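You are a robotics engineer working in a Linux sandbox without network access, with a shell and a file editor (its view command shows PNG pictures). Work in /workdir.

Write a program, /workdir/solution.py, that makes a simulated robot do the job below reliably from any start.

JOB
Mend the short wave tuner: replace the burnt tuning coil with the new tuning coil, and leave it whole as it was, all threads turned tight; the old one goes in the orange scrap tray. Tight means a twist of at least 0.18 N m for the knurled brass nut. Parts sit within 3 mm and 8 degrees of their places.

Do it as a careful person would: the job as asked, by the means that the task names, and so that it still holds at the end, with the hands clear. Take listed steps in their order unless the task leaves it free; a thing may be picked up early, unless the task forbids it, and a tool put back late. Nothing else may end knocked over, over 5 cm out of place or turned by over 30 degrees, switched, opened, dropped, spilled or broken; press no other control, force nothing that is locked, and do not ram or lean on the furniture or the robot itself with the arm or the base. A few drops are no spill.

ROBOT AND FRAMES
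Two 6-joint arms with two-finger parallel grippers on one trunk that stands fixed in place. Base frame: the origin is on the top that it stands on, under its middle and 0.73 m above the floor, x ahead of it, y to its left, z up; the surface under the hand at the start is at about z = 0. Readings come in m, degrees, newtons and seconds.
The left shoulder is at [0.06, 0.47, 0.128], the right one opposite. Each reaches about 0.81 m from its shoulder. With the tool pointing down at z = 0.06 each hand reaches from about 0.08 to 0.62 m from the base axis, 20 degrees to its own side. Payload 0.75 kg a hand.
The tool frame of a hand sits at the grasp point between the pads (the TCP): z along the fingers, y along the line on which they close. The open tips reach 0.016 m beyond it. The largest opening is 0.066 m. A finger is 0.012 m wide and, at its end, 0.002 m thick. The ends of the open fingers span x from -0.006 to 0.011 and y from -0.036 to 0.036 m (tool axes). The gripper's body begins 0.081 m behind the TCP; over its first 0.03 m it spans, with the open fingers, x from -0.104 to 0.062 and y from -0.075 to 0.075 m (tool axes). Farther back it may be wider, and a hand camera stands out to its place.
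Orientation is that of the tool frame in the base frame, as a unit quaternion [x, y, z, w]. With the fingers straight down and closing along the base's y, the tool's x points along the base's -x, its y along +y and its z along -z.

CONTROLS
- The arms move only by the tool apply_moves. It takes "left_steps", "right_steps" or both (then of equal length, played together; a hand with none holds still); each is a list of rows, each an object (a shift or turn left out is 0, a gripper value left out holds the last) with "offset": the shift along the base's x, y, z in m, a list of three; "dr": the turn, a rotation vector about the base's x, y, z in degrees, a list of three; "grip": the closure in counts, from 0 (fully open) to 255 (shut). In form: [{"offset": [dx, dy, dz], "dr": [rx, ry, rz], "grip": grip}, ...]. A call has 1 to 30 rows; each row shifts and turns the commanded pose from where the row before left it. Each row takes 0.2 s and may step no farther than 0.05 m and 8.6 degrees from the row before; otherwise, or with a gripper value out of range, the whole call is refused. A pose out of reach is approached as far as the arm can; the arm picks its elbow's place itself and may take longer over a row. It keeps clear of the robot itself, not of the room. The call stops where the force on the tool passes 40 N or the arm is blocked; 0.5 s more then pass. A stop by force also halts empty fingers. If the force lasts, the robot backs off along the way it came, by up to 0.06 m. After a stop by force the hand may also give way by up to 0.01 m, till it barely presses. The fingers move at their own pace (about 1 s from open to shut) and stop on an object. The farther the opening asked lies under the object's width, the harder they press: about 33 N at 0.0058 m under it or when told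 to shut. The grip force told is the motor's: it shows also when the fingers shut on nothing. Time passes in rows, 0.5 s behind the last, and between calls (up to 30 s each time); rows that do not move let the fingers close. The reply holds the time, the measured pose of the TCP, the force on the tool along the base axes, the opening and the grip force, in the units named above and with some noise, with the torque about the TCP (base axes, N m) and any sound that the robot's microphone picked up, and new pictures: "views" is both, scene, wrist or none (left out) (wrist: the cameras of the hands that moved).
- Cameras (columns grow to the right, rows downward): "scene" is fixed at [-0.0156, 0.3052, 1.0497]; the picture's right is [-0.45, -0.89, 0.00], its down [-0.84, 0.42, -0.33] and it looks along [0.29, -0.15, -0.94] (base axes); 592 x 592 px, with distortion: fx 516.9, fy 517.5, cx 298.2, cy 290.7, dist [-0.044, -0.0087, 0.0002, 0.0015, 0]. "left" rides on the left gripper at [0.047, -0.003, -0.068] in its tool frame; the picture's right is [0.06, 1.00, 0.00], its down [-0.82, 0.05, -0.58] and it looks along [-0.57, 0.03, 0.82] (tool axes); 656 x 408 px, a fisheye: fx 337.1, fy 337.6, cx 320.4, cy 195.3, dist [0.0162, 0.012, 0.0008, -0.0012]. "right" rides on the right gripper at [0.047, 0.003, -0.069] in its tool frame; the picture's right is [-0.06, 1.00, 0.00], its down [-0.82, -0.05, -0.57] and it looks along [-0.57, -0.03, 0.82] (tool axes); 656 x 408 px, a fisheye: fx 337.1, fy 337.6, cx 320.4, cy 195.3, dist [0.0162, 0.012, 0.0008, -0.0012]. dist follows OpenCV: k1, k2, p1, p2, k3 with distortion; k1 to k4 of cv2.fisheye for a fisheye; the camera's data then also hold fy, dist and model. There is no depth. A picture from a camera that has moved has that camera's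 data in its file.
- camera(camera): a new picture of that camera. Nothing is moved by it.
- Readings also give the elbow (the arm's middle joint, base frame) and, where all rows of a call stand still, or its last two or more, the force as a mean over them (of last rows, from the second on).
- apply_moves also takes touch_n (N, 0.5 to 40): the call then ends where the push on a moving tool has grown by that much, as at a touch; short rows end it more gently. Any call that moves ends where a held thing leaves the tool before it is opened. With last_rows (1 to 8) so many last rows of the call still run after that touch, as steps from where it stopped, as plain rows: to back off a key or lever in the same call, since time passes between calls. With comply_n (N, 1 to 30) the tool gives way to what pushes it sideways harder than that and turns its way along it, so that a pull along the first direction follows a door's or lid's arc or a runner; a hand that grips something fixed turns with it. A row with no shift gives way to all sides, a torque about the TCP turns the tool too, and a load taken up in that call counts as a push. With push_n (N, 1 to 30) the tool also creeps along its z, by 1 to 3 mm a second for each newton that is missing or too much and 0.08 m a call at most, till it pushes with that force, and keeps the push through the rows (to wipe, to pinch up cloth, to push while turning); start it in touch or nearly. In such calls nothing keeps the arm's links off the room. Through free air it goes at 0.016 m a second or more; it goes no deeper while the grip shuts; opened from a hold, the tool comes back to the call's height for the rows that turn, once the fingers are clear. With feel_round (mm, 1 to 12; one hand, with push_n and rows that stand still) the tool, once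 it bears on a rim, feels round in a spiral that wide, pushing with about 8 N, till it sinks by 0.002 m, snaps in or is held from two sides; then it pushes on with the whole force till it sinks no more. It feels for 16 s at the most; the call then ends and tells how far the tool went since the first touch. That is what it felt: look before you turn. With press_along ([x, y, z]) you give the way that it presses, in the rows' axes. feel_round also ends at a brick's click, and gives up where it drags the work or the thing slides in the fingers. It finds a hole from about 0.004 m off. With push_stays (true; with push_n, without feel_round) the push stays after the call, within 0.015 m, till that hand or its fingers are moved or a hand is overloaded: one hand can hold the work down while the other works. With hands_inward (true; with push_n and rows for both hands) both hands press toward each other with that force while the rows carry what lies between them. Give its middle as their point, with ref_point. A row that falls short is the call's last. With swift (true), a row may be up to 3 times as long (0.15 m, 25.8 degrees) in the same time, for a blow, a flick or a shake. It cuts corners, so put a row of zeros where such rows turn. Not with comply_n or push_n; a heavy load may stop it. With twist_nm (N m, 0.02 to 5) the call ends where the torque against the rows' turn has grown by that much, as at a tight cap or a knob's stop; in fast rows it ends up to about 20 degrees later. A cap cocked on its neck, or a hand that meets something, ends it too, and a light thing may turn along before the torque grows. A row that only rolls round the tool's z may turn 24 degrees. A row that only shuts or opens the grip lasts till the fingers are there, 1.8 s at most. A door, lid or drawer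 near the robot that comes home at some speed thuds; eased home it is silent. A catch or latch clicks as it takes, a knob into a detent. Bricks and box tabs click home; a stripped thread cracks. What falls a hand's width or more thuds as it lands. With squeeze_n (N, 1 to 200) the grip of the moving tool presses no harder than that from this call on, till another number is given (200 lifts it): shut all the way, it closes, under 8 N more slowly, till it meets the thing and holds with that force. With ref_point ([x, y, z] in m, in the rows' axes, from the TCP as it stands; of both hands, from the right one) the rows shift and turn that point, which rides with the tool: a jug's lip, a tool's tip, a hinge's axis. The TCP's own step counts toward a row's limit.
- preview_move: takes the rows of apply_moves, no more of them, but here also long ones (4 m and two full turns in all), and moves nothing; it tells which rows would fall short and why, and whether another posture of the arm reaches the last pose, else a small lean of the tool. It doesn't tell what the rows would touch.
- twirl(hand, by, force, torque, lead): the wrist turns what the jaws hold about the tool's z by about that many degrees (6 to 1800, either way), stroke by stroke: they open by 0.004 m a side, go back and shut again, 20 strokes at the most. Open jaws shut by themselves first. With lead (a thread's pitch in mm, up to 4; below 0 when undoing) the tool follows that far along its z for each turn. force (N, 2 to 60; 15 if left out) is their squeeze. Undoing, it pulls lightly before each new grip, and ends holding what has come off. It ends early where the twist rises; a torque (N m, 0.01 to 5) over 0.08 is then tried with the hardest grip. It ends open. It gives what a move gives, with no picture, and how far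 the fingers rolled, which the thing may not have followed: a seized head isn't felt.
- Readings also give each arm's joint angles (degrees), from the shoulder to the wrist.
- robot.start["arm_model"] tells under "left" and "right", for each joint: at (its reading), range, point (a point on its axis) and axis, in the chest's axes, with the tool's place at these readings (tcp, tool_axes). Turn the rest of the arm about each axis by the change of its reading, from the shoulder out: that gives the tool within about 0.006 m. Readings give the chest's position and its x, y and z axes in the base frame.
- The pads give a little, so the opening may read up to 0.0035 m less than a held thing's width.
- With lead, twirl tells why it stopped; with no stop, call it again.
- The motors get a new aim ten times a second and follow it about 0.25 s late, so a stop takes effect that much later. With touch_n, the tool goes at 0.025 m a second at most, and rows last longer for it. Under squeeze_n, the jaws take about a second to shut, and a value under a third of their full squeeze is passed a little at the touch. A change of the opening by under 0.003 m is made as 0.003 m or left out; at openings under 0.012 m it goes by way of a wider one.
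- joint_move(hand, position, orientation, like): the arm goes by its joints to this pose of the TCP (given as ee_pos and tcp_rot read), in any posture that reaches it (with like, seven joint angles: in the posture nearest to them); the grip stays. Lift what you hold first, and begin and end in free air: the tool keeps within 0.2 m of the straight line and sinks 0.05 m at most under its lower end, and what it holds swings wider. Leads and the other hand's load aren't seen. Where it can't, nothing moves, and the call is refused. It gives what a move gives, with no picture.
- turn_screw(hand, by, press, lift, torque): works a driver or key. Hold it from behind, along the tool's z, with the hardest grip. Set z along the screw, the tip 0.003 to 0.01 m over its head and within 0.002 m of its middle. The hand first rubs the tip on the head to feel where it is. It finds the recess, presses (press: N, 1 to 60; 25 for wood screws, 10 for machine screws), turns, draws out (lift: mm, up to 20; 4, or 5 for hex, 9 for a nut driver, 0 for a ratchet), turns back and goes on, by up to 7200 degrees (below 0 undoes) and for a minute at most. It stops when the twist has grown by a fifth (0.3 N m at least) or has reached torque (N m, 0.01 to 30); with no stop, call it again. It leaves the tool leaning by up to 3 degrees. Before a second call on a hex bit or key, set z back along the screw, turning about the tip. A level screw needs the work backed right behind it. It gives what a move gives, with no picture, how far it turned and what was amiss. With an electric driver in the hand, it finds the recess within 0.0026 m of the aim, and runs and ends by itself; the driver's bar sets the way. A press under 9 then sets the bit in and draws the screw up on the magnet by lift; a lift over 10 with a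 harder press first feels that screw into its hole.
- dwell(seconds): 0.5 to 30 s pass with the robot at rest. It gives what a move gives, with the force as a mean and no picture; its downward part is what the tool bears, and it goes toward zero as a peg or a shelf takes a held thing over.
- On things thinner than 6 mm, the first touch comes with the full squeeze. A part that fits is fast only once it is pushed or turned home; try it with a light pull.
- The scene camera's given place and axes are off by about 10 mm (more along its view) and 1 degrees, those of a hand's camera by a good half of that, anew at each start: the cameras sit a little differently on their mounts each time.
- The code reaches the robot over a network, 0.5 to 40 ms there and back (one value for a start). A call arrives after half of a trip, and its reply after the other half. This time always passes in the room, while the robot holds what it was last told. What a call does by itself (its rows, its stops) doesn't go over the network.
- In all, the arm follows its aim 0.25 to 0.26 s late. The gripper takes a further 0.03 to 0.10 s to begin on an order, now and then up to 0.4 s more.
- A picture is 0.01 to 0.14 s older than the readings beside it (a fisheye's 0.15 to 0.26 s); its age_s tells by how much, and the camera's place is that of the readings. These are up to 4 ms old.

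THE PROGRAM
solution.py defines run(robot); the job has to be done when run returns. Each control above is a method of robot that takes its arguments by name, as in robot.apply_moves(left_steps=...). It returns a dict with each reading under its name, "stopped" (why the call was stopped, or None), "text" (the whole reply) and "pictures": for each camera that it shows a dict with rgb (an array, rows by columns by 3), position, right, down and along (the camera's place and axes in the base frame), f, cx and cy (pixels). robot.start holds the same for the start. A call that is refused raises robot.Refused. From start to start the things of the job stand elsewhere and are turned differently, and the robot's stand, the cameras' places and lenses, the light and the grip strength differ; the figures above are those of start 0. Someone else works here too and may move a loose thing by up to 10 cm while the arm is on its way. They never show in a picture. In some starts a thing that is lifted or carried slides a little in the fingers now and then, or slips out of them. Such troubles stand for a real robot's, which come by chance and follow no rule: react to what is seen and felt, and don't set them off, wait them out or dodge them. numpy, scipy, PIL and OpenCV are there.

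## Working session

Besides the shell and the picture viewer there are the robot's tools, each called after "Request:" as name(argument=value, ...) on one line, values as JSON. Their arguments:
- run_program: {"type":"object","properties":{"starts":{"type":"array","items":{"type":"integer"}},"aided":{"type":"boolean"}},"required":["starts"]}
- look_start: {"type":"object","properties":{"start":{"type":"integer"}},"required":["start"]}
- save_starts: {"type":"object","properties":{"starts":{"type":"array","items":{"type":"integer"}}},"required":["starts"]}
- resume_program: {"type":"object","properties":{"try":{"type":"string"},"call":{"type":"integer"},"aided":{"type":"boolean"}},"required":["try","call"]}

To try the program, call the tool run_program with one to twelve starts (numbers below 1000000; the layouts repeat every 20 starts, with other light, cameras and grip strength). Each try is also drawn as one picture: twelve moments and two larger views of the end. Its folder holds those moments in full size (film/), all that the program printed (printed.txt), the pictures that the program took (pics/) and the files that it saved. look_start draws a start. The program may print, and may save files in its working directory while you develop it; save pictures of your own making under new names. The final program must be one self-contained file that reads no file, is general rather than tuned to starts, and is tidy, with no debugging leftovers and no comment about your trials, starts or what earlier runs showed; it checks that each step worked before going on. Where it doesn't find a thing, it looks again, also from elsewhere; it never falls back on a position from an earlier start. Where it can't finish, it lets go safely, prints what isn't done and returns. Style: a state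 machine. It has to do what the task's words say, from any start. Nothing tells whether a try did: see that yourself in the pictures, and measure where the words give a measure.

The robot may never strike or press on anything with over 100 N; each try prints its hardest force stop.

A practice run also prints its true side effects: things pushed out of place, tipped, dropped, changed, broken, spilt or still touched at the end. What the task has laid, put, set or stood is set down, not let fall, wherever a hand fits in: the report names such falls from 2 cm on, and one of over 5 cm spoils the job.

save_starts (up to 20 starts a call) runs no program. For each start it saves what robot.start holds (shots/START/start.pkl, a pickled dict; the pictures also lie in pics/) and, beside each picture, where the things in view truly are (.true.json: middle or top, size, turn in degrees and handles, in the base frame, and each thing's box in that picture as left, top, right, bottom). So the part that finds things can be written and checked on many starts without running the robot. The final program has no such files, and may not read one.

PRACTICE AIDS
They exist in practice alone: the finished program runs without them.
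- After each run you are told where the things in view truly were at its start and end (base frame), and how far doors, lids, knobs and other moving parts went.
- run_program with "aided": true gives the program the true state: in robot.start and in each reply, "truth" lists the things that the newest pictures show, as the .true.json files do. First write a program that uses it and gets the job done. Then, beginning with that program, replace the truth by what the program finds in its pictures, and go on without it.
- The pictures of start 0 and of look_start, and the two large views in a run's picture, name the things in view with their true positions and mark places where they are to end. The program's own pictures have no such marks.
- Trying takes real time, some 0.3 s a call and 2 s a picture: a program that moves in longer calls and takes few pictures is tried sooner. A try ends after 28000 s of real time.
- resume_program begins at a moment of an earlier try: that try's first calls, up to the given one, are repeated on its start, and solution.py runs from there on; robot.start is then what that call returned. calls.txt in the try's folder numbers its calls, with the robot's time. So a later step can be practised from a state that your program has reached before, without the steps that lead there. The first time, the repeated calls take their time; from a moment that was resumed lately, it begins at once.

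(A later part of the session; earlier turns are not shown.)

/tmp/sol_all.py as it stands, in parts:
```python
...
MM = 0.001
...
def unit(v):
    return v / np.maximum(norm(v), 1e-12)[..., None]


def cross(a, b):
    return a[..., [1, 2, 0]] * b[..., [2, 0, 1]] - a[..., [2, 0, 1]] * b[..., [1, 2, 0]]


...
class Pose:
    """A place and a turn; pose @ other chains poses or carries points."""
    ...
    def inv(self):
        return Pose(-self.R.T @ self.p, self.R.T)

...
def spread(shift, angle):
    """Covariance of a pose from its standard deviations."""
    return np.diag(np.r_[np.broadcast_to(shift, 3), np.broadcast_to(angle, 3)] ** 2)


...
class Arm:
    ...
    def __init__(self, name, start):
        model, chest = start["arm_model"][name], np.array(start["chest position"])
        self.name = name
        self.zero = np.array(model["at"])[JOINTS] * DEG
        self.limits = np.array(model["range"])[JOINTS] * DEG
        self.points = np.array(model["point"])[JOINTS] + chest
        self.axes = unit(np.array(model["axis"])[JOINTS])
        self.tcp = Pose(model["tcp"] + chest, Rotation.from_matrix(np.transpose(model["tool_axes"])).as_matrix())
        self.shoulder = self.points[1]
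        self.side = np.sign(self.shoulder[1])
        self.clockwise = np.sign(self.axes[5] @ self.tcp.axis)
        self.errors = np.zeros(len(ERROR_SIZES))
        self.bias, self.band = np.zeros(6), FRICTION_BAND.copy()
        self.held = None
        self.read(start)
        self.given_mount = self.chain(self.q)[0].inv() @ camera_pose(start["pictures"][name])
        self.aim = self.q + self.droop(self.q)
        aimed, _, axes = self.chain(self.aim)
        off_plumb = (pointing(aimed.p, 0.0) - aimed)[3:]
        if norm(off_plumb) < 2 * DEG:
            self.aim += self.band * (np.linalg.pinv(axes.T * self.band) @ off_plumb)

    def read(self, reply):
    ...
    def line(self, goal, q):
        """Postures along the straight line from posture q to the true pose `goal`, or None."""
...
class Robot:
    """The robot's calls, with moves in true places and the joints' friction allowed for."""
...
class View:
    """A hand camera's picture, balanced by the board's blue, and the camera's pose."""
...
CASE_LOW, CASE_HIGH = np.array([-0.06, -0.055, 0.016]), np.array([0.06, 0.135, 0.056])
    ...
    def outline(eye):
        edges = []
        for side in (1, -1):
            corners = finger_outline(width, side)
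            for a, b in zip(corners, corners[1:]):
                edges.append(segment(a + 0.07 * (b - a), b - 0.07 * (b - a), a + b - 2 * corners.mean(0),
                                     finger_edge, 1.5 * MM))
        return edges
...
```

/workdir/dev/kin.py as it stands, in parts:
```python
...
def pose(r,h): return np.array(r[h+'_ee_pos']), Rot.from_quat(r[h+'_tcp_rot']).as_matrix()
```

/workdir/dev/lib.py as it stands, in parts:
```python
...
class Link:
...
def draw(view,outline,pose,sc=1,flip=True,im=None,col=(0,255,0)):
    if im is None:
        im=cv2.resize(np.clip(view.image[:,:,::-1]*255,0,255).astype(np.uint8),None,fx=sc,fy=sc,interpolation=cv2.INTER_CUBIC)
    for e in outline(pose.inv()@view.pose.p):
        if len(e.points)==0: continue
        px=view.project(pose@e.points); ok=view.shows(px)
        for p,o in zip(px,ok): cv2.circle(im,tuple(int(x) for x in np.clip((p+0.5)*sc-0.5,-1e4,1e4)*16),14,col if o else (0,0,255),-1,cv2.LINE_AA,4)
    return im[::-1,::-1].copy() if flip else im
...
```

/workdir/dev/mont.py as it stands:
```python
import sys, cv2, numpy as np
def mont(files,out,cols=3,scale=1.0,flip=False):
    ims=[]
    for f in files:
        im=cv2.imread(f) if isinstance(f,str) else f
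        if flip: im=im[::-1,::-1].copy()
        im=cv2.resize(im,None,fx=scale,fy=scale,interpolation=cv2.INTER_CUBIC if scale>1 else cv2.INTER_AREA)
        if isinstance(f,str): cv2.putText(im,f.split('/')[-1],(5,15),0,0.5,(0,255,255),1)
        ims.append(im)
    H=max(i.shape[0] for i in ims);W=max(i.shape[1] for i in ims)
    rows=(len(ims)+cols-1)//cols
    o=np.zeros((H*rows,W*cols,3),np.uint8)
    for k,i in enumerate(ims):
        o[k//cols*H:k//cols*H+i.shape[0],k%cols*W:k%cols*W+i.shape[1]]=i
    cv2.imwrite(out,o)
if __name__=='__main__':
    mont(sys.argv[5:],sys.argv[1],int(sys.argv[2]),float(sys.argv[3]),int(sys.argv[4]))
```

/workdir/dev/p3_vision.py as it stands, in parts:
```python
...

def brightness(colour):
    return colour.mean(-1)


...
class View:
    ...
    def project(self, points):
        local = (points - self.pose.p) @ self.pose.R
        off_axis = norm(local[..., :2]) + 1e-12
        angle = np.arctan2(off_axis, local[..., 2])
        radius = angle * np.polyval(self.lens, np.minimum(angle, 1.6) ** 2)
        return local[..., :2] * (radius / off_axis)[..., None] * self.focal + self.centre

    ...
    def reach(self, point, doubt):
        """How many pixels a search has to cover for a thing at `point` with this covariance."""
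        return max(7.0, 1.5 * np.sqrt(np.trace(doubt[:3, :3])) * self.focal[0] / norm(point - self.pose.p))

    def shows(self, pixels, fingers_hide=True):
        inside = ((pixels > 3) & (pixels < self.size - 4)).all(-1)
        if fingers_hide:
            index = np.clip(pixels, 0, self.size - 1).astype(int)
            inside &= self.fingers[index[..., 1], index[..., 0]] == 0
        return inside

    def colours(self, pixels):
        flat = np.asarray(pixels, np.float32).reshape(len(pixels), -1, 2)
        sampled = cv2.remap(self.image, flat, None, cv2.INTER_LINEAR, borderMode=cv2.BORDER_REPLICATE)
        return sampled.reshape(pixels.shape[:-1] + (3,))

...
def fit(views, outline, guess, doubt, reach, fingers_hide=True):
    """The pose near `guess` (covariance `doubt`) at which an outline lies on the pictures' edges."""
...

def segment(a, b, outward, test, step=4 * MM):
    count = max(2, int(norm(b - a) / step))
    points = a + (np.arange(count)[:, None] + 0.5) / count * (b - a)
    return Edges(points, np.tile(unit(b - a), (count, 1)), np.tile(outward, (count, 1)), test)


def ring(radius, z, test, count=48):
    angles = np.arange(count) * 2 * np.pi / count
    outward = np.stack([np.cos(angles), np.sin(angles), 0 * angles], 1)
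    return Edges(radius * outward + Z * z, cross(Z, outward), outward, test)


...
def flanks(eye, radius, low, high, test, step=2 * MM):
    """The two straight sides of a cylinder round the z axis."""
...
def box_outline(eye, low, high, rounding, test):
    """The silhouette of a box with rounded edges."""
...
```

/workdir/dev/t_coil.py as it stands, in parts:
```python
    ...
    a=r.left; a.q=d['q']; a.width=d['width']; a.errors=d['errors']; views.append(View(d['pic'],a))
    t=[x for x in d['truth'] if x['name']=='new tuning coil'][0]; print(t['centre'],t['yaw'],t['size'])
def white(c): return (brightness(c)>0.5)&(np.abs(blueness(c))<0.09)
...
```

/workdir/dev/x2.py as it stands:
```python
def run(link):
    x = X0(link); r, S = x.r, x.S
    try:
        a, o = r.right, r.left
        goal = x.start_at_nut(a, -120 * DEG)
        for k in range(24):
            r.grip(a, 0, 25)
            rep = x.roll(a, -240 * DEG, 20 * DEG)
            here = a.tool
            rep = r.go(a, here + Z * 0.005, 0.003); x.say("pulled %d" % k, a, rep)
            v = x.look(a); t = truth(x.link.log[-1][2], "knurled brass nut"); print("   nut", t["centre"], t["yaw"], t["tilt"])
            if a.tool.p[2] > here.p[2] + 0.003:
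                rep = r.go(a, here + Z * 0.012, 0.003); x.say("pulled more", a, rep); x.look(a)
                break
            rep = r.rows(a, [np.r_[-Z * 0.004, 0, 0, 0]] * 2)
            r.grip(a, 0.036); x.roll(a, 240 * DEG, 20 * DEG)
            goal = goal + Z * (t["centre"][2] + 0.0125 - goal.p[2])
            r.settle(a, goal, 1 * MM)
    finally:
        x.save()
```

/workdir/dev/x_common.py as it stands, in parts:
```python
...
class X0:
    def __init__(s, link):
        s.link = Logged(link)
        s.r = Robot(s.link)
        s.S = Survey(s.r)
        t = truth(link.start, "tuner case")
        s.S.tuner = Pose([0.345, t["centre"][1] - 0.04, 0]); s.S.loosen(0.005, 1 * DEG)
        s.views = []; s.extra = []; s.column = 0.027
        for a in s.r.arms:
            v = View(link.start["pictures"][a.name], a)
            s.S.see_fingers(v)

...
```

View /tmp/m.png

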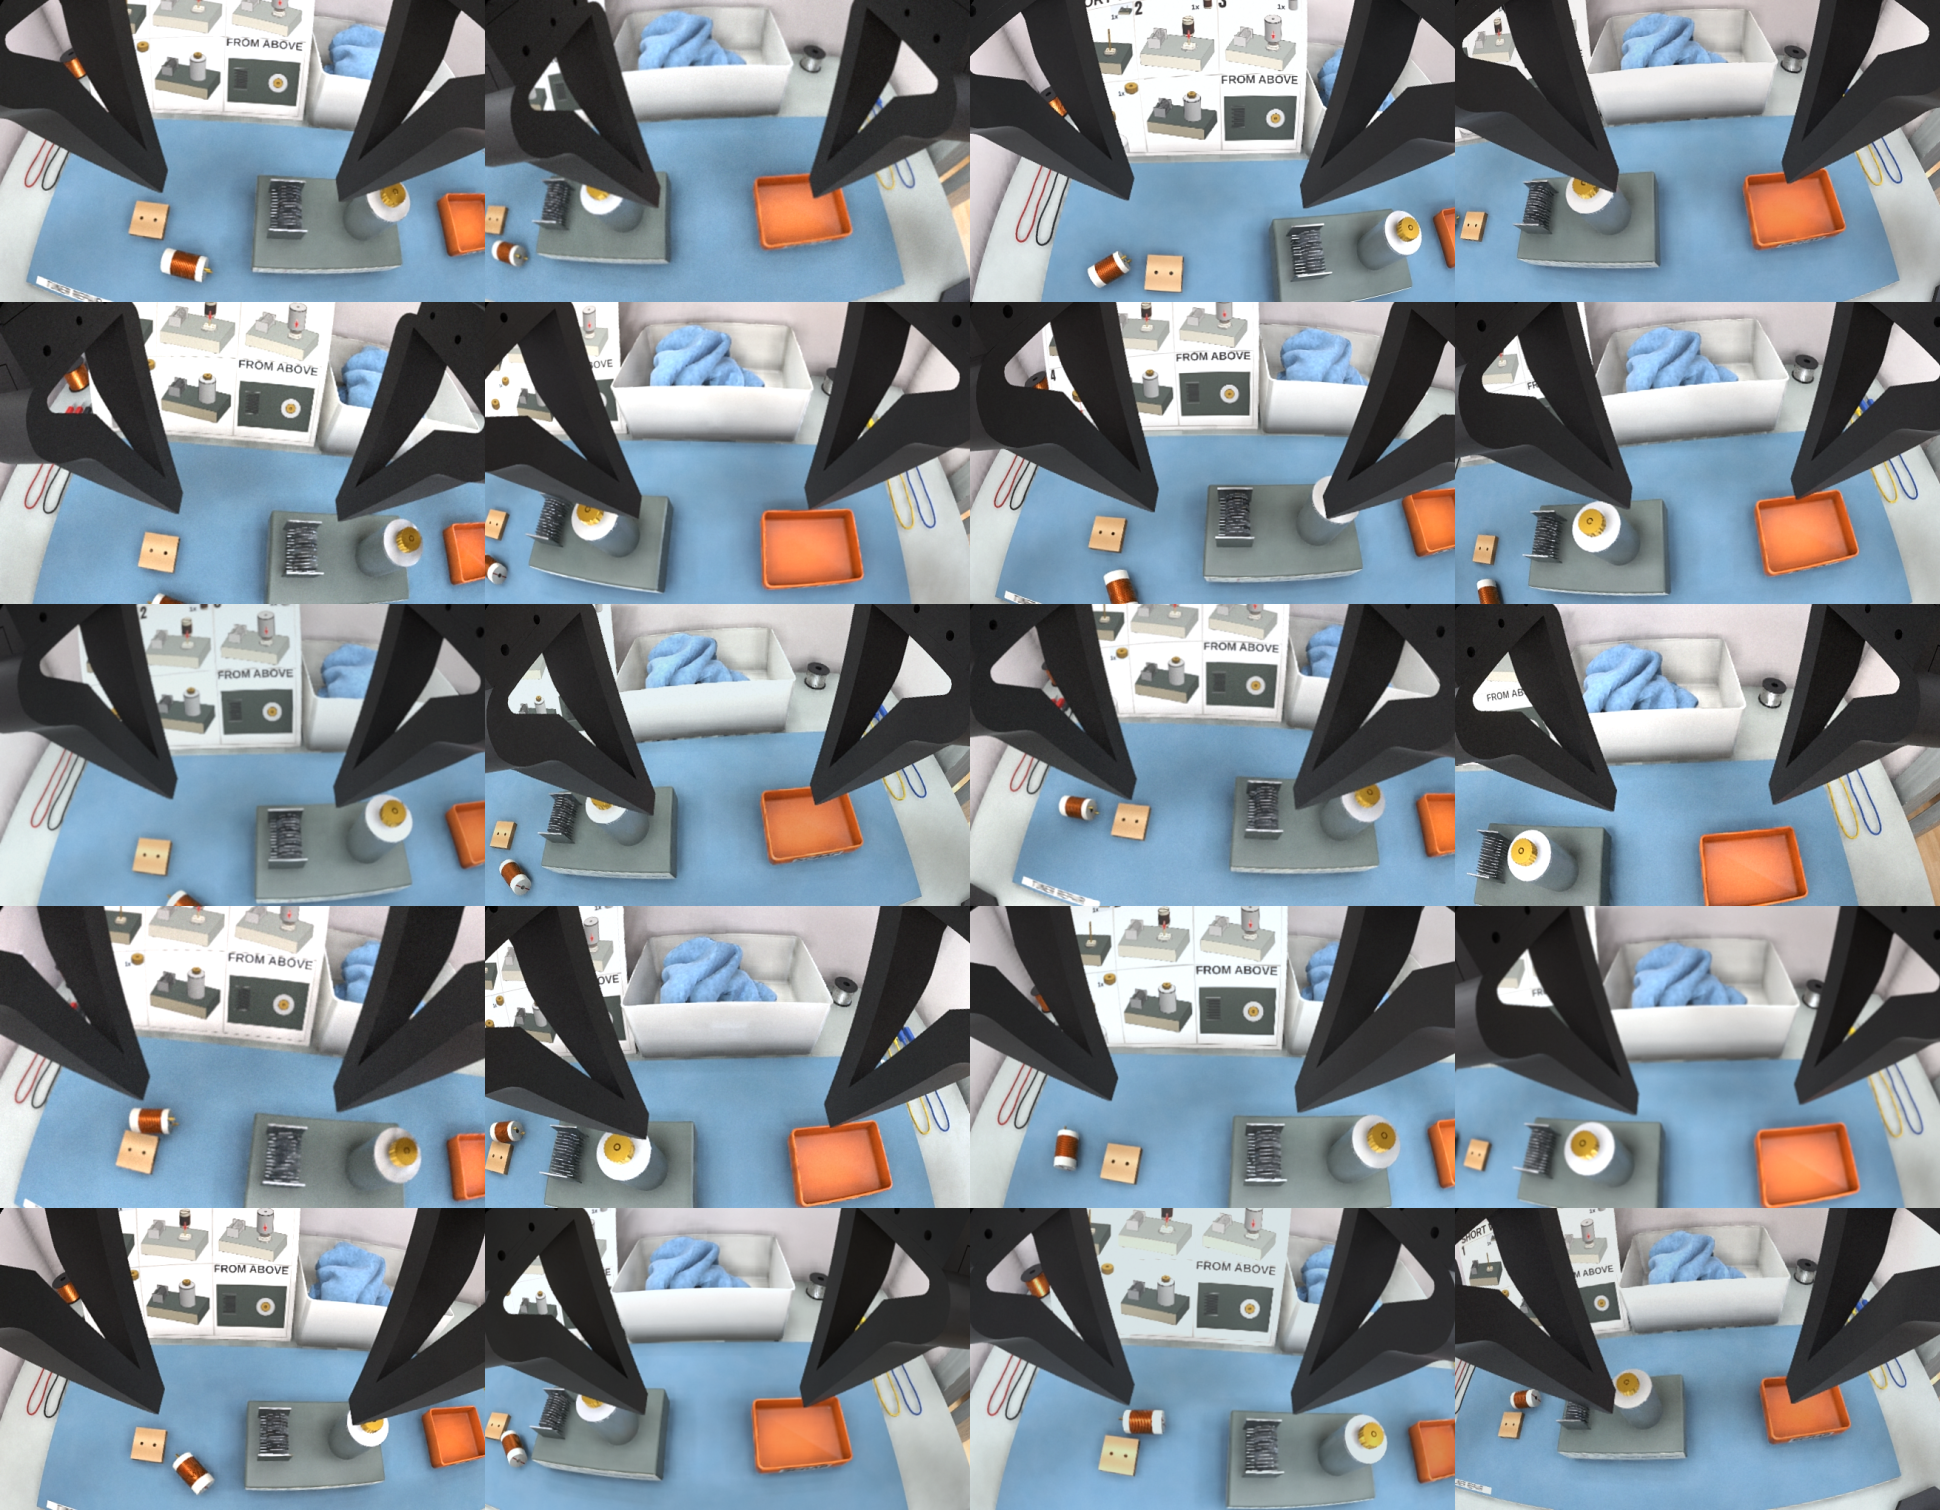

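```bash
cd /workdir/dev; python3 - <<'E'
from lib import *
import json
def feats(c):
    s=c.sum(-1)+0.05
    return np.stack([(c[...,2]-c[...,0])/s,(c[...,1]-(c[...,0]+c[...,2])/2)/s,c.mean(-1)],-1)
plot=np.full((900,1800,3),255,np.uint8)
cols={'knurled brass nut':(0,180,180),'orange scrap tray':(0,120,255),'new tuning coil':(0,0,160),'tuner case':(0,120,0),'screening can':(150,0,150)}
for s in range(20):
    st=pickle.load(open(f'/workdir/shots/{s}/start.pkl','rb')); r=Robot(Link(st))
    for a in r.arms:
        v=View(st['pictures'][a.name],a); v.image=cv2.GaussianBlur(v.image,(0,0),0.8)
        T=json.load(open(f'/workdir/shots/{s}/pics/000_{a.name}.true.json'))['things']
        for t in T:
            if t['name'] in cols and 'box' in t:
                l,tp,rr,b=[max(0,x) for x in t['box']]
                c=v.image[tp:b,l:rr].reshape(-1,3)
                if len(c)==0: continue
                c=c[np.random.randint(0,len(c),400)]; f=feats(c)
                for x,cc in zip(f,c):
                    col=tuple(int(k) for k in np.clip(cc[::-1]*230,0,255))
                    cv2.circle(plot,(int(650+x[0]*850),int(450-x[1]*2200)),1,col,-1)
                    cv2.circle(plot,(int(1550+x[0]*850),int(880-x[2]*750)),1,col,-1)
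for u in np.arange(-0.7,0.31,0.1):
    for o in (650,1550): cv2.line(plot,(int(o+u*850),0),(int(o+u*850),900),(220,220,220)); cv2.putText(plot,'%.1f'%u,(int(o+u*850),15),0,0.45,(0,0,0))
for u in np.arange(-0.15,0.2,0.05): cv2.line(plot,(0,int(450-u*2200)),(900,int(450-u*2200)),(220,220,220)); cv2.putText(plot,'%.2f'%u,(0,int(450-u*2200)),0,0.45,(0,0,0))
for u in np.arange(0,1.11,0.1): cv2.line(plot,(920,int(880-u*750)),(1800,int(880-u*750)),(220,220,220)); cv2.putText(plot,'%.1f'%u,(920,int(880-u*750)),0,0.45,(0,0,0))
cv2.imwrite('/tmp/m.png',plot)
E
python3 mont.py /tmp/m2.png 3 1 1 $(ls ../runs/013_start2/pics/*{left,right}.png | sort | tail -12)
```

```text
(no output)
```

View /tmp/m.png

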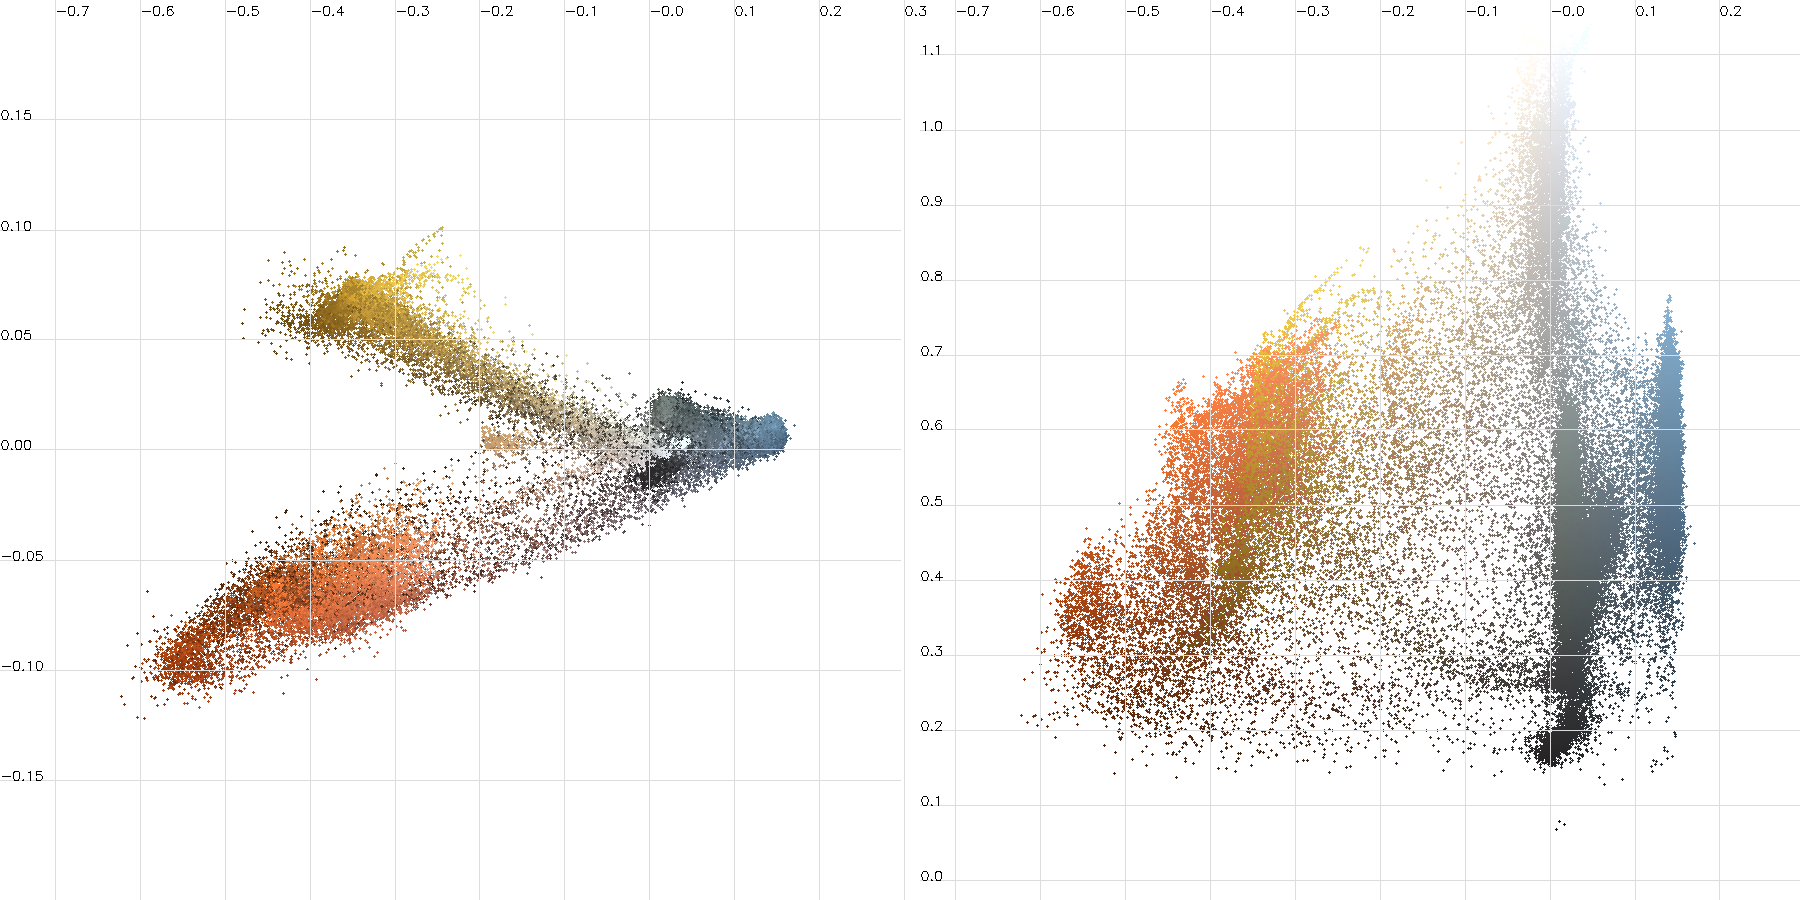

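View /tmp/m2.png

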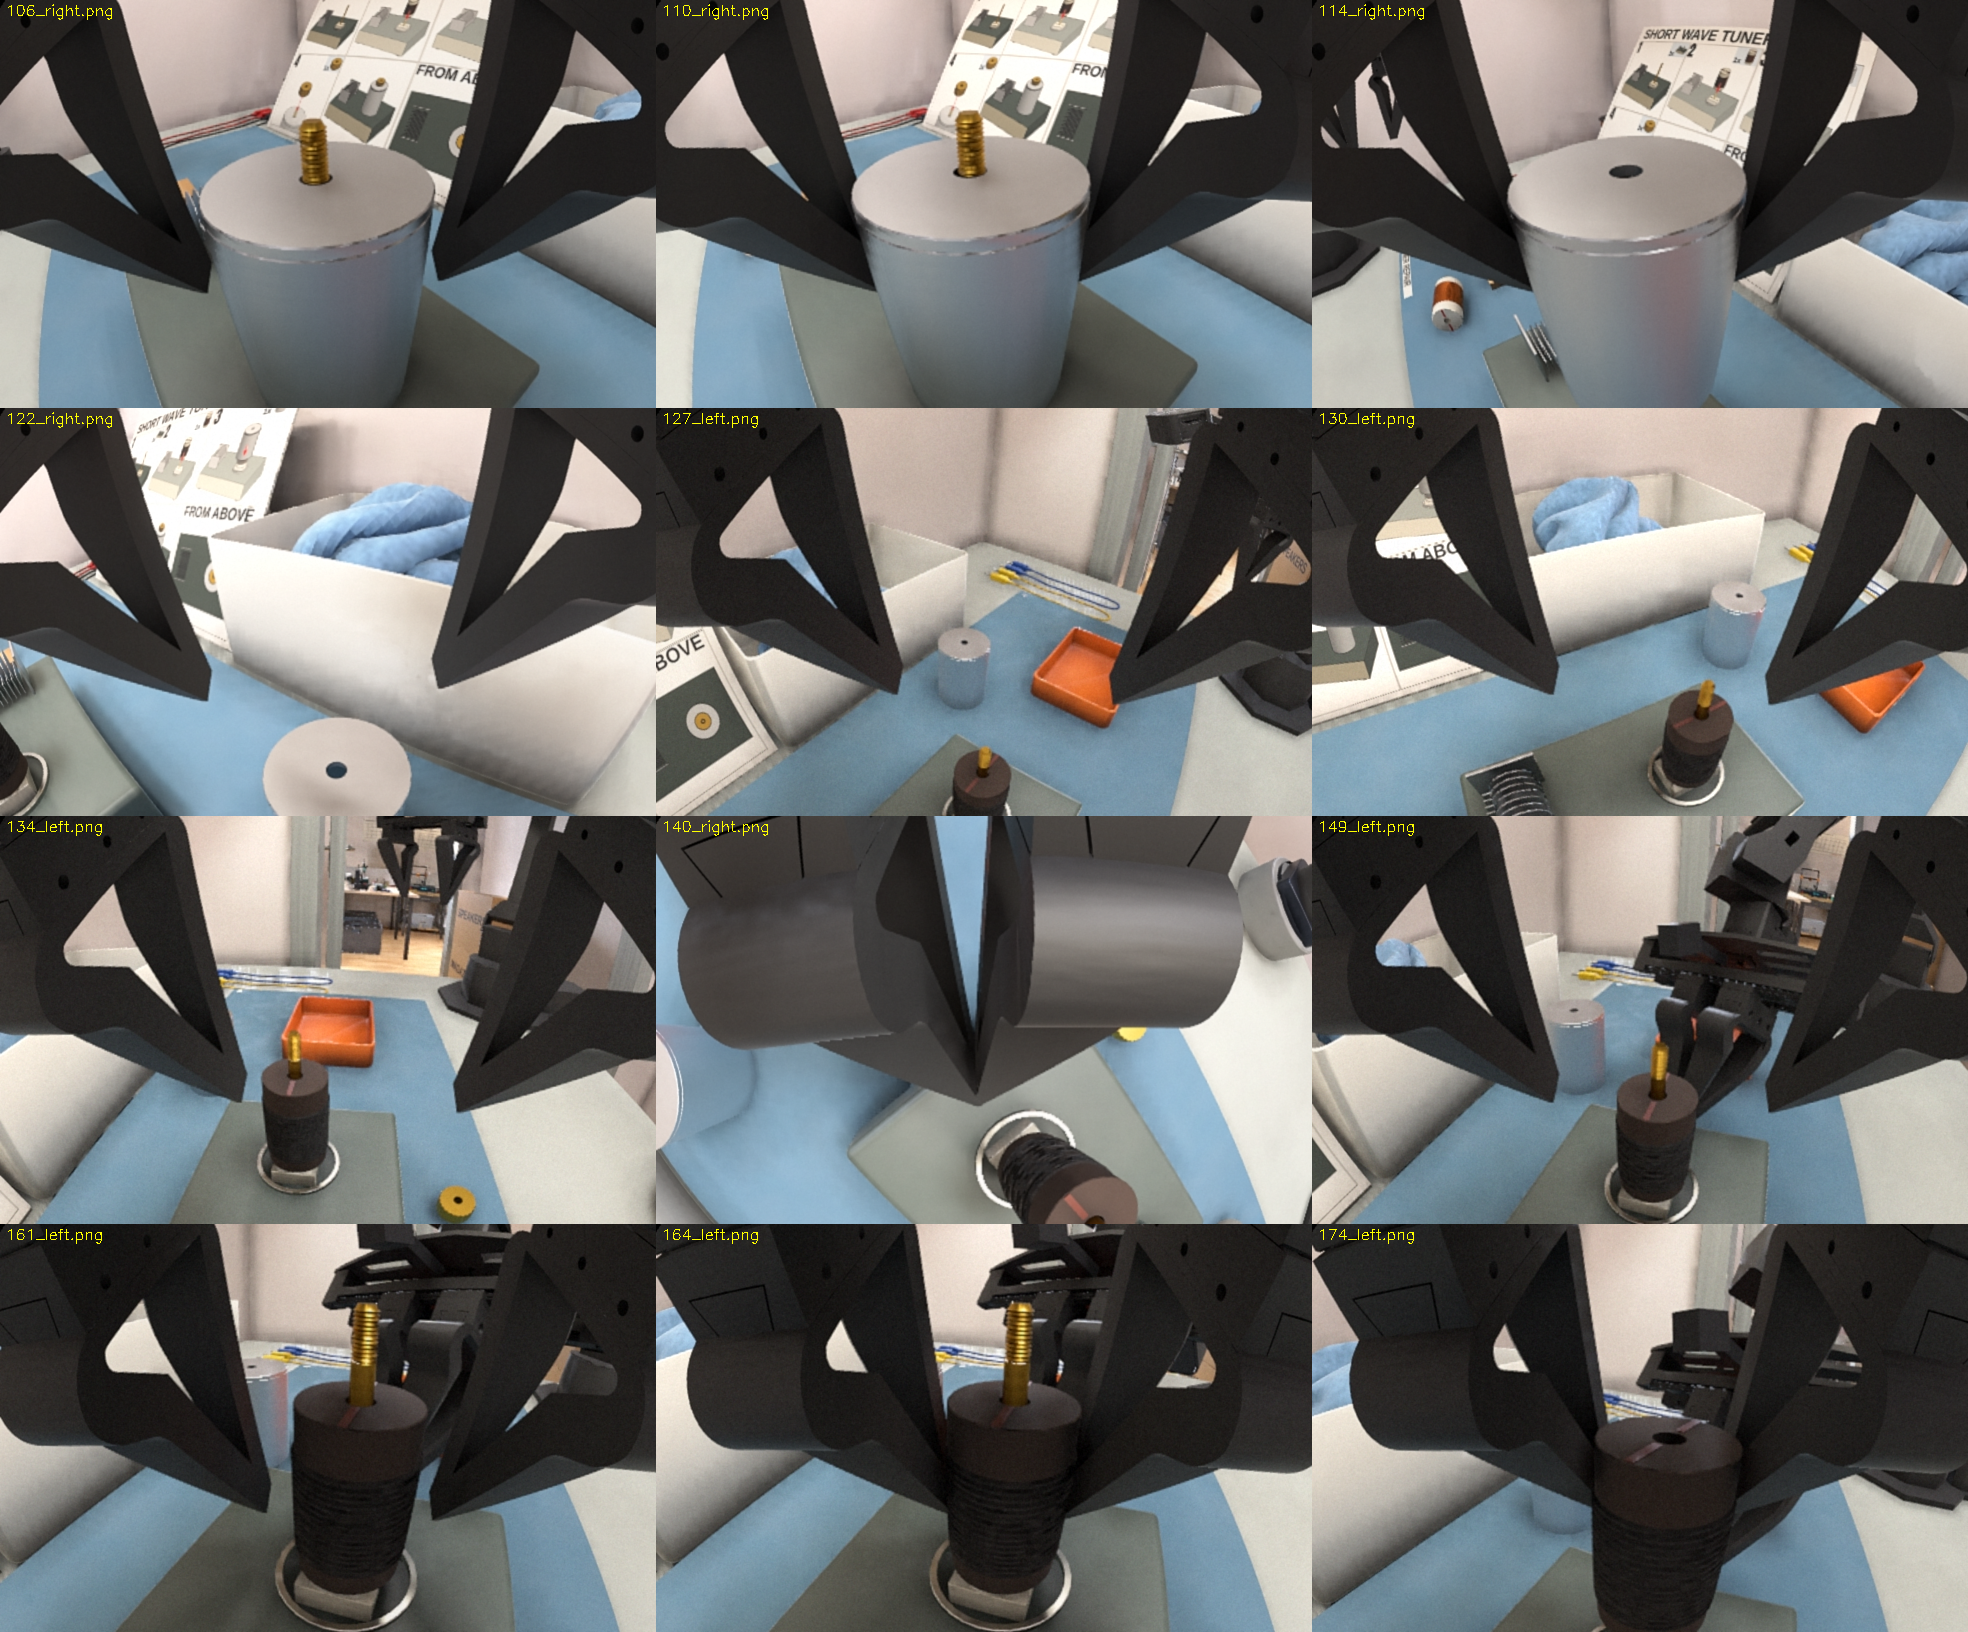

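```bash
cd /workdir/dev
python3 - <<'E'
import re
s=open('p3_vision.py').read()
s=s.replace('''def brightness(colour):''','''def greenness(colour):
    return (colour[..., 1] - (colour[..., 0] + colour[..., 2]) / 2) / (colour.sum(-1) + 0.05)


def brightness(colour):''')
s=s.replace('''def segment(a, b,''','''def match(view, outline, pose, shifts, depth):
    """Scores each shift of a thing from `pose` by the colours `depth` inside and outside its outline."""
    score = np.zeros(len(shifts))
    for edges in outline(pose.inv() @ view.pose.p):
        if len(edges.points):
            points, along, outward = pose @ edges.points[::2], edges.along[::2] @ pose.R.T, edges.outward[::2] @ pose.R.T
            across = unit(cross(along, points - view.pose.p))
            across *= depth * np.sign((across * outward).sum(1))[:, None]
            inside, outside = (view.project(points + side * across + shifts[:, None]) for side in (-1, 1))
            passed = edges.test(view.colours(inside), view.colours(outside))
            score += ((view.shows(inside) & view.shows(outside)) * (passed - 0.25)).sum(1)
    return score


def best_fit(view, outline, guesses, shifts, depth, doubt, keep=4):
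    """The best fit from the `keep` most promising of the guesses, each tried at all shifts."""
    scores = [match(view, outline, guess, shifts, depth) for guess in guesses]
    ranked = sorted(zip(scores, guesses), key=lambda pair: -pair[0].max())[:keep]
    starts = [guess + shifts[score.argmax()] for score, guess in ranked]
    fits = [fit([view], outline, start, doubt, view.reach(start.p, spread(depth, 0))) for start in starts]
    return max(fits, key=lambda found: found.found * found.share)


def grid(u, v, count):
    steps = np.arange(-count, count + 1)
    return (steps[:, None, None] * u + steps[:, None] * v).reshape(-1, 3)


def segment(a, b,''')
open('p3_vision.py','w').write(s)
E
cat > t_dims.py <<'E'
from lib import *
def load(run):
    log=pickle.load(open(f'/workdir/runs/{run}/log.pkl','rb')); V=pickle.load(open(f'/workdir/runs/{run}/views.pkl','rb'))
    r=Robot(Link(log[0][2])); out={}; gain={}
    for d in V:
        a=Robot(Link(log[0][2])); a=getattr(a,d['arm']); a.q=d['q']; a.width=d['width']; a.errors=d['errors']
        v=View(d['pic'],a,gain.get(d['arm'])); gain[d['arm']]=v.gain; v.T=Pose(*d['tuner']); v.truth=d['truth']; out[d['call']]=v
    return out
def crop(v,outline,pose,point,sc=4,half=100):
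    im=draw(v,outline,pose,sc,False); p=(v.project(point)*sc).astype(int); h=half*sc
    p=np.clip(p,0,v.size*sc)
    im=cv2.copyMakeBorder(im,h,h,h,h,0); return im[p[1]:p[1]+2*h,p[0]:p[0]+2*h][::-1,::-1].copy()
if __name__=='__main__':
    V=load('013_start2'); print(V.keys())
    def ol(eye):
        return flanks(eye,3*MM,.12,.140,None)+[ring(2.2*MM,.141,None,12),ring(24.5*MM,.059,None),ring(22.5*MM,.059,None),ring(16*MM,.118,None)]+box_outline(eye,CASE_LOW,CASE_HIGH,4*MM,None)
    mont([crop(V[k],ol,V[k].T,V[k].T@(Z*z),5,65) for k,z in ((130,.09),(134,.1),(140,.06),(149,.1),(161,.125),(161,.06))],'/tmp/m.png',3,1)
E
python3 t_dims.py
```

```text
dict_keys([4, 7, 10, 14, 70, 77, 82, 85, 88, 92, 99, 103, 106, 109, 114, 122, 133, 136, 145])Traceback (most recent call last):
  File "/workdir/dev/t_dims.py", line 17, in <module>
    mont([crop(V[k],ol,V[k].T,V[k].T@(Z*z),5,65) for k,z in ((130,.09),(134,.1),(140,.06),(149,.1),(161,.125),(161,.06))],'/tmp/m.png',3,1)
               ~^^^
KeyError: 130
```

```bash
cd /workdir/dev; sed -i 's/((130,.09),(134,.1),(140,.06),(149,.1),(161,.125),(161,.06))/((106,.09),(109,.1),(114,.06),(122,.1),(133,.125),(133,.06))/' t_dims.py; python3 t_dims.py
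```

```text
dict_keys([4, 7, 10, 14, 70, 77, 82, 85, 88, 92, 99, 103, 106, 109, 114, 122, 133, 136, 145])
```

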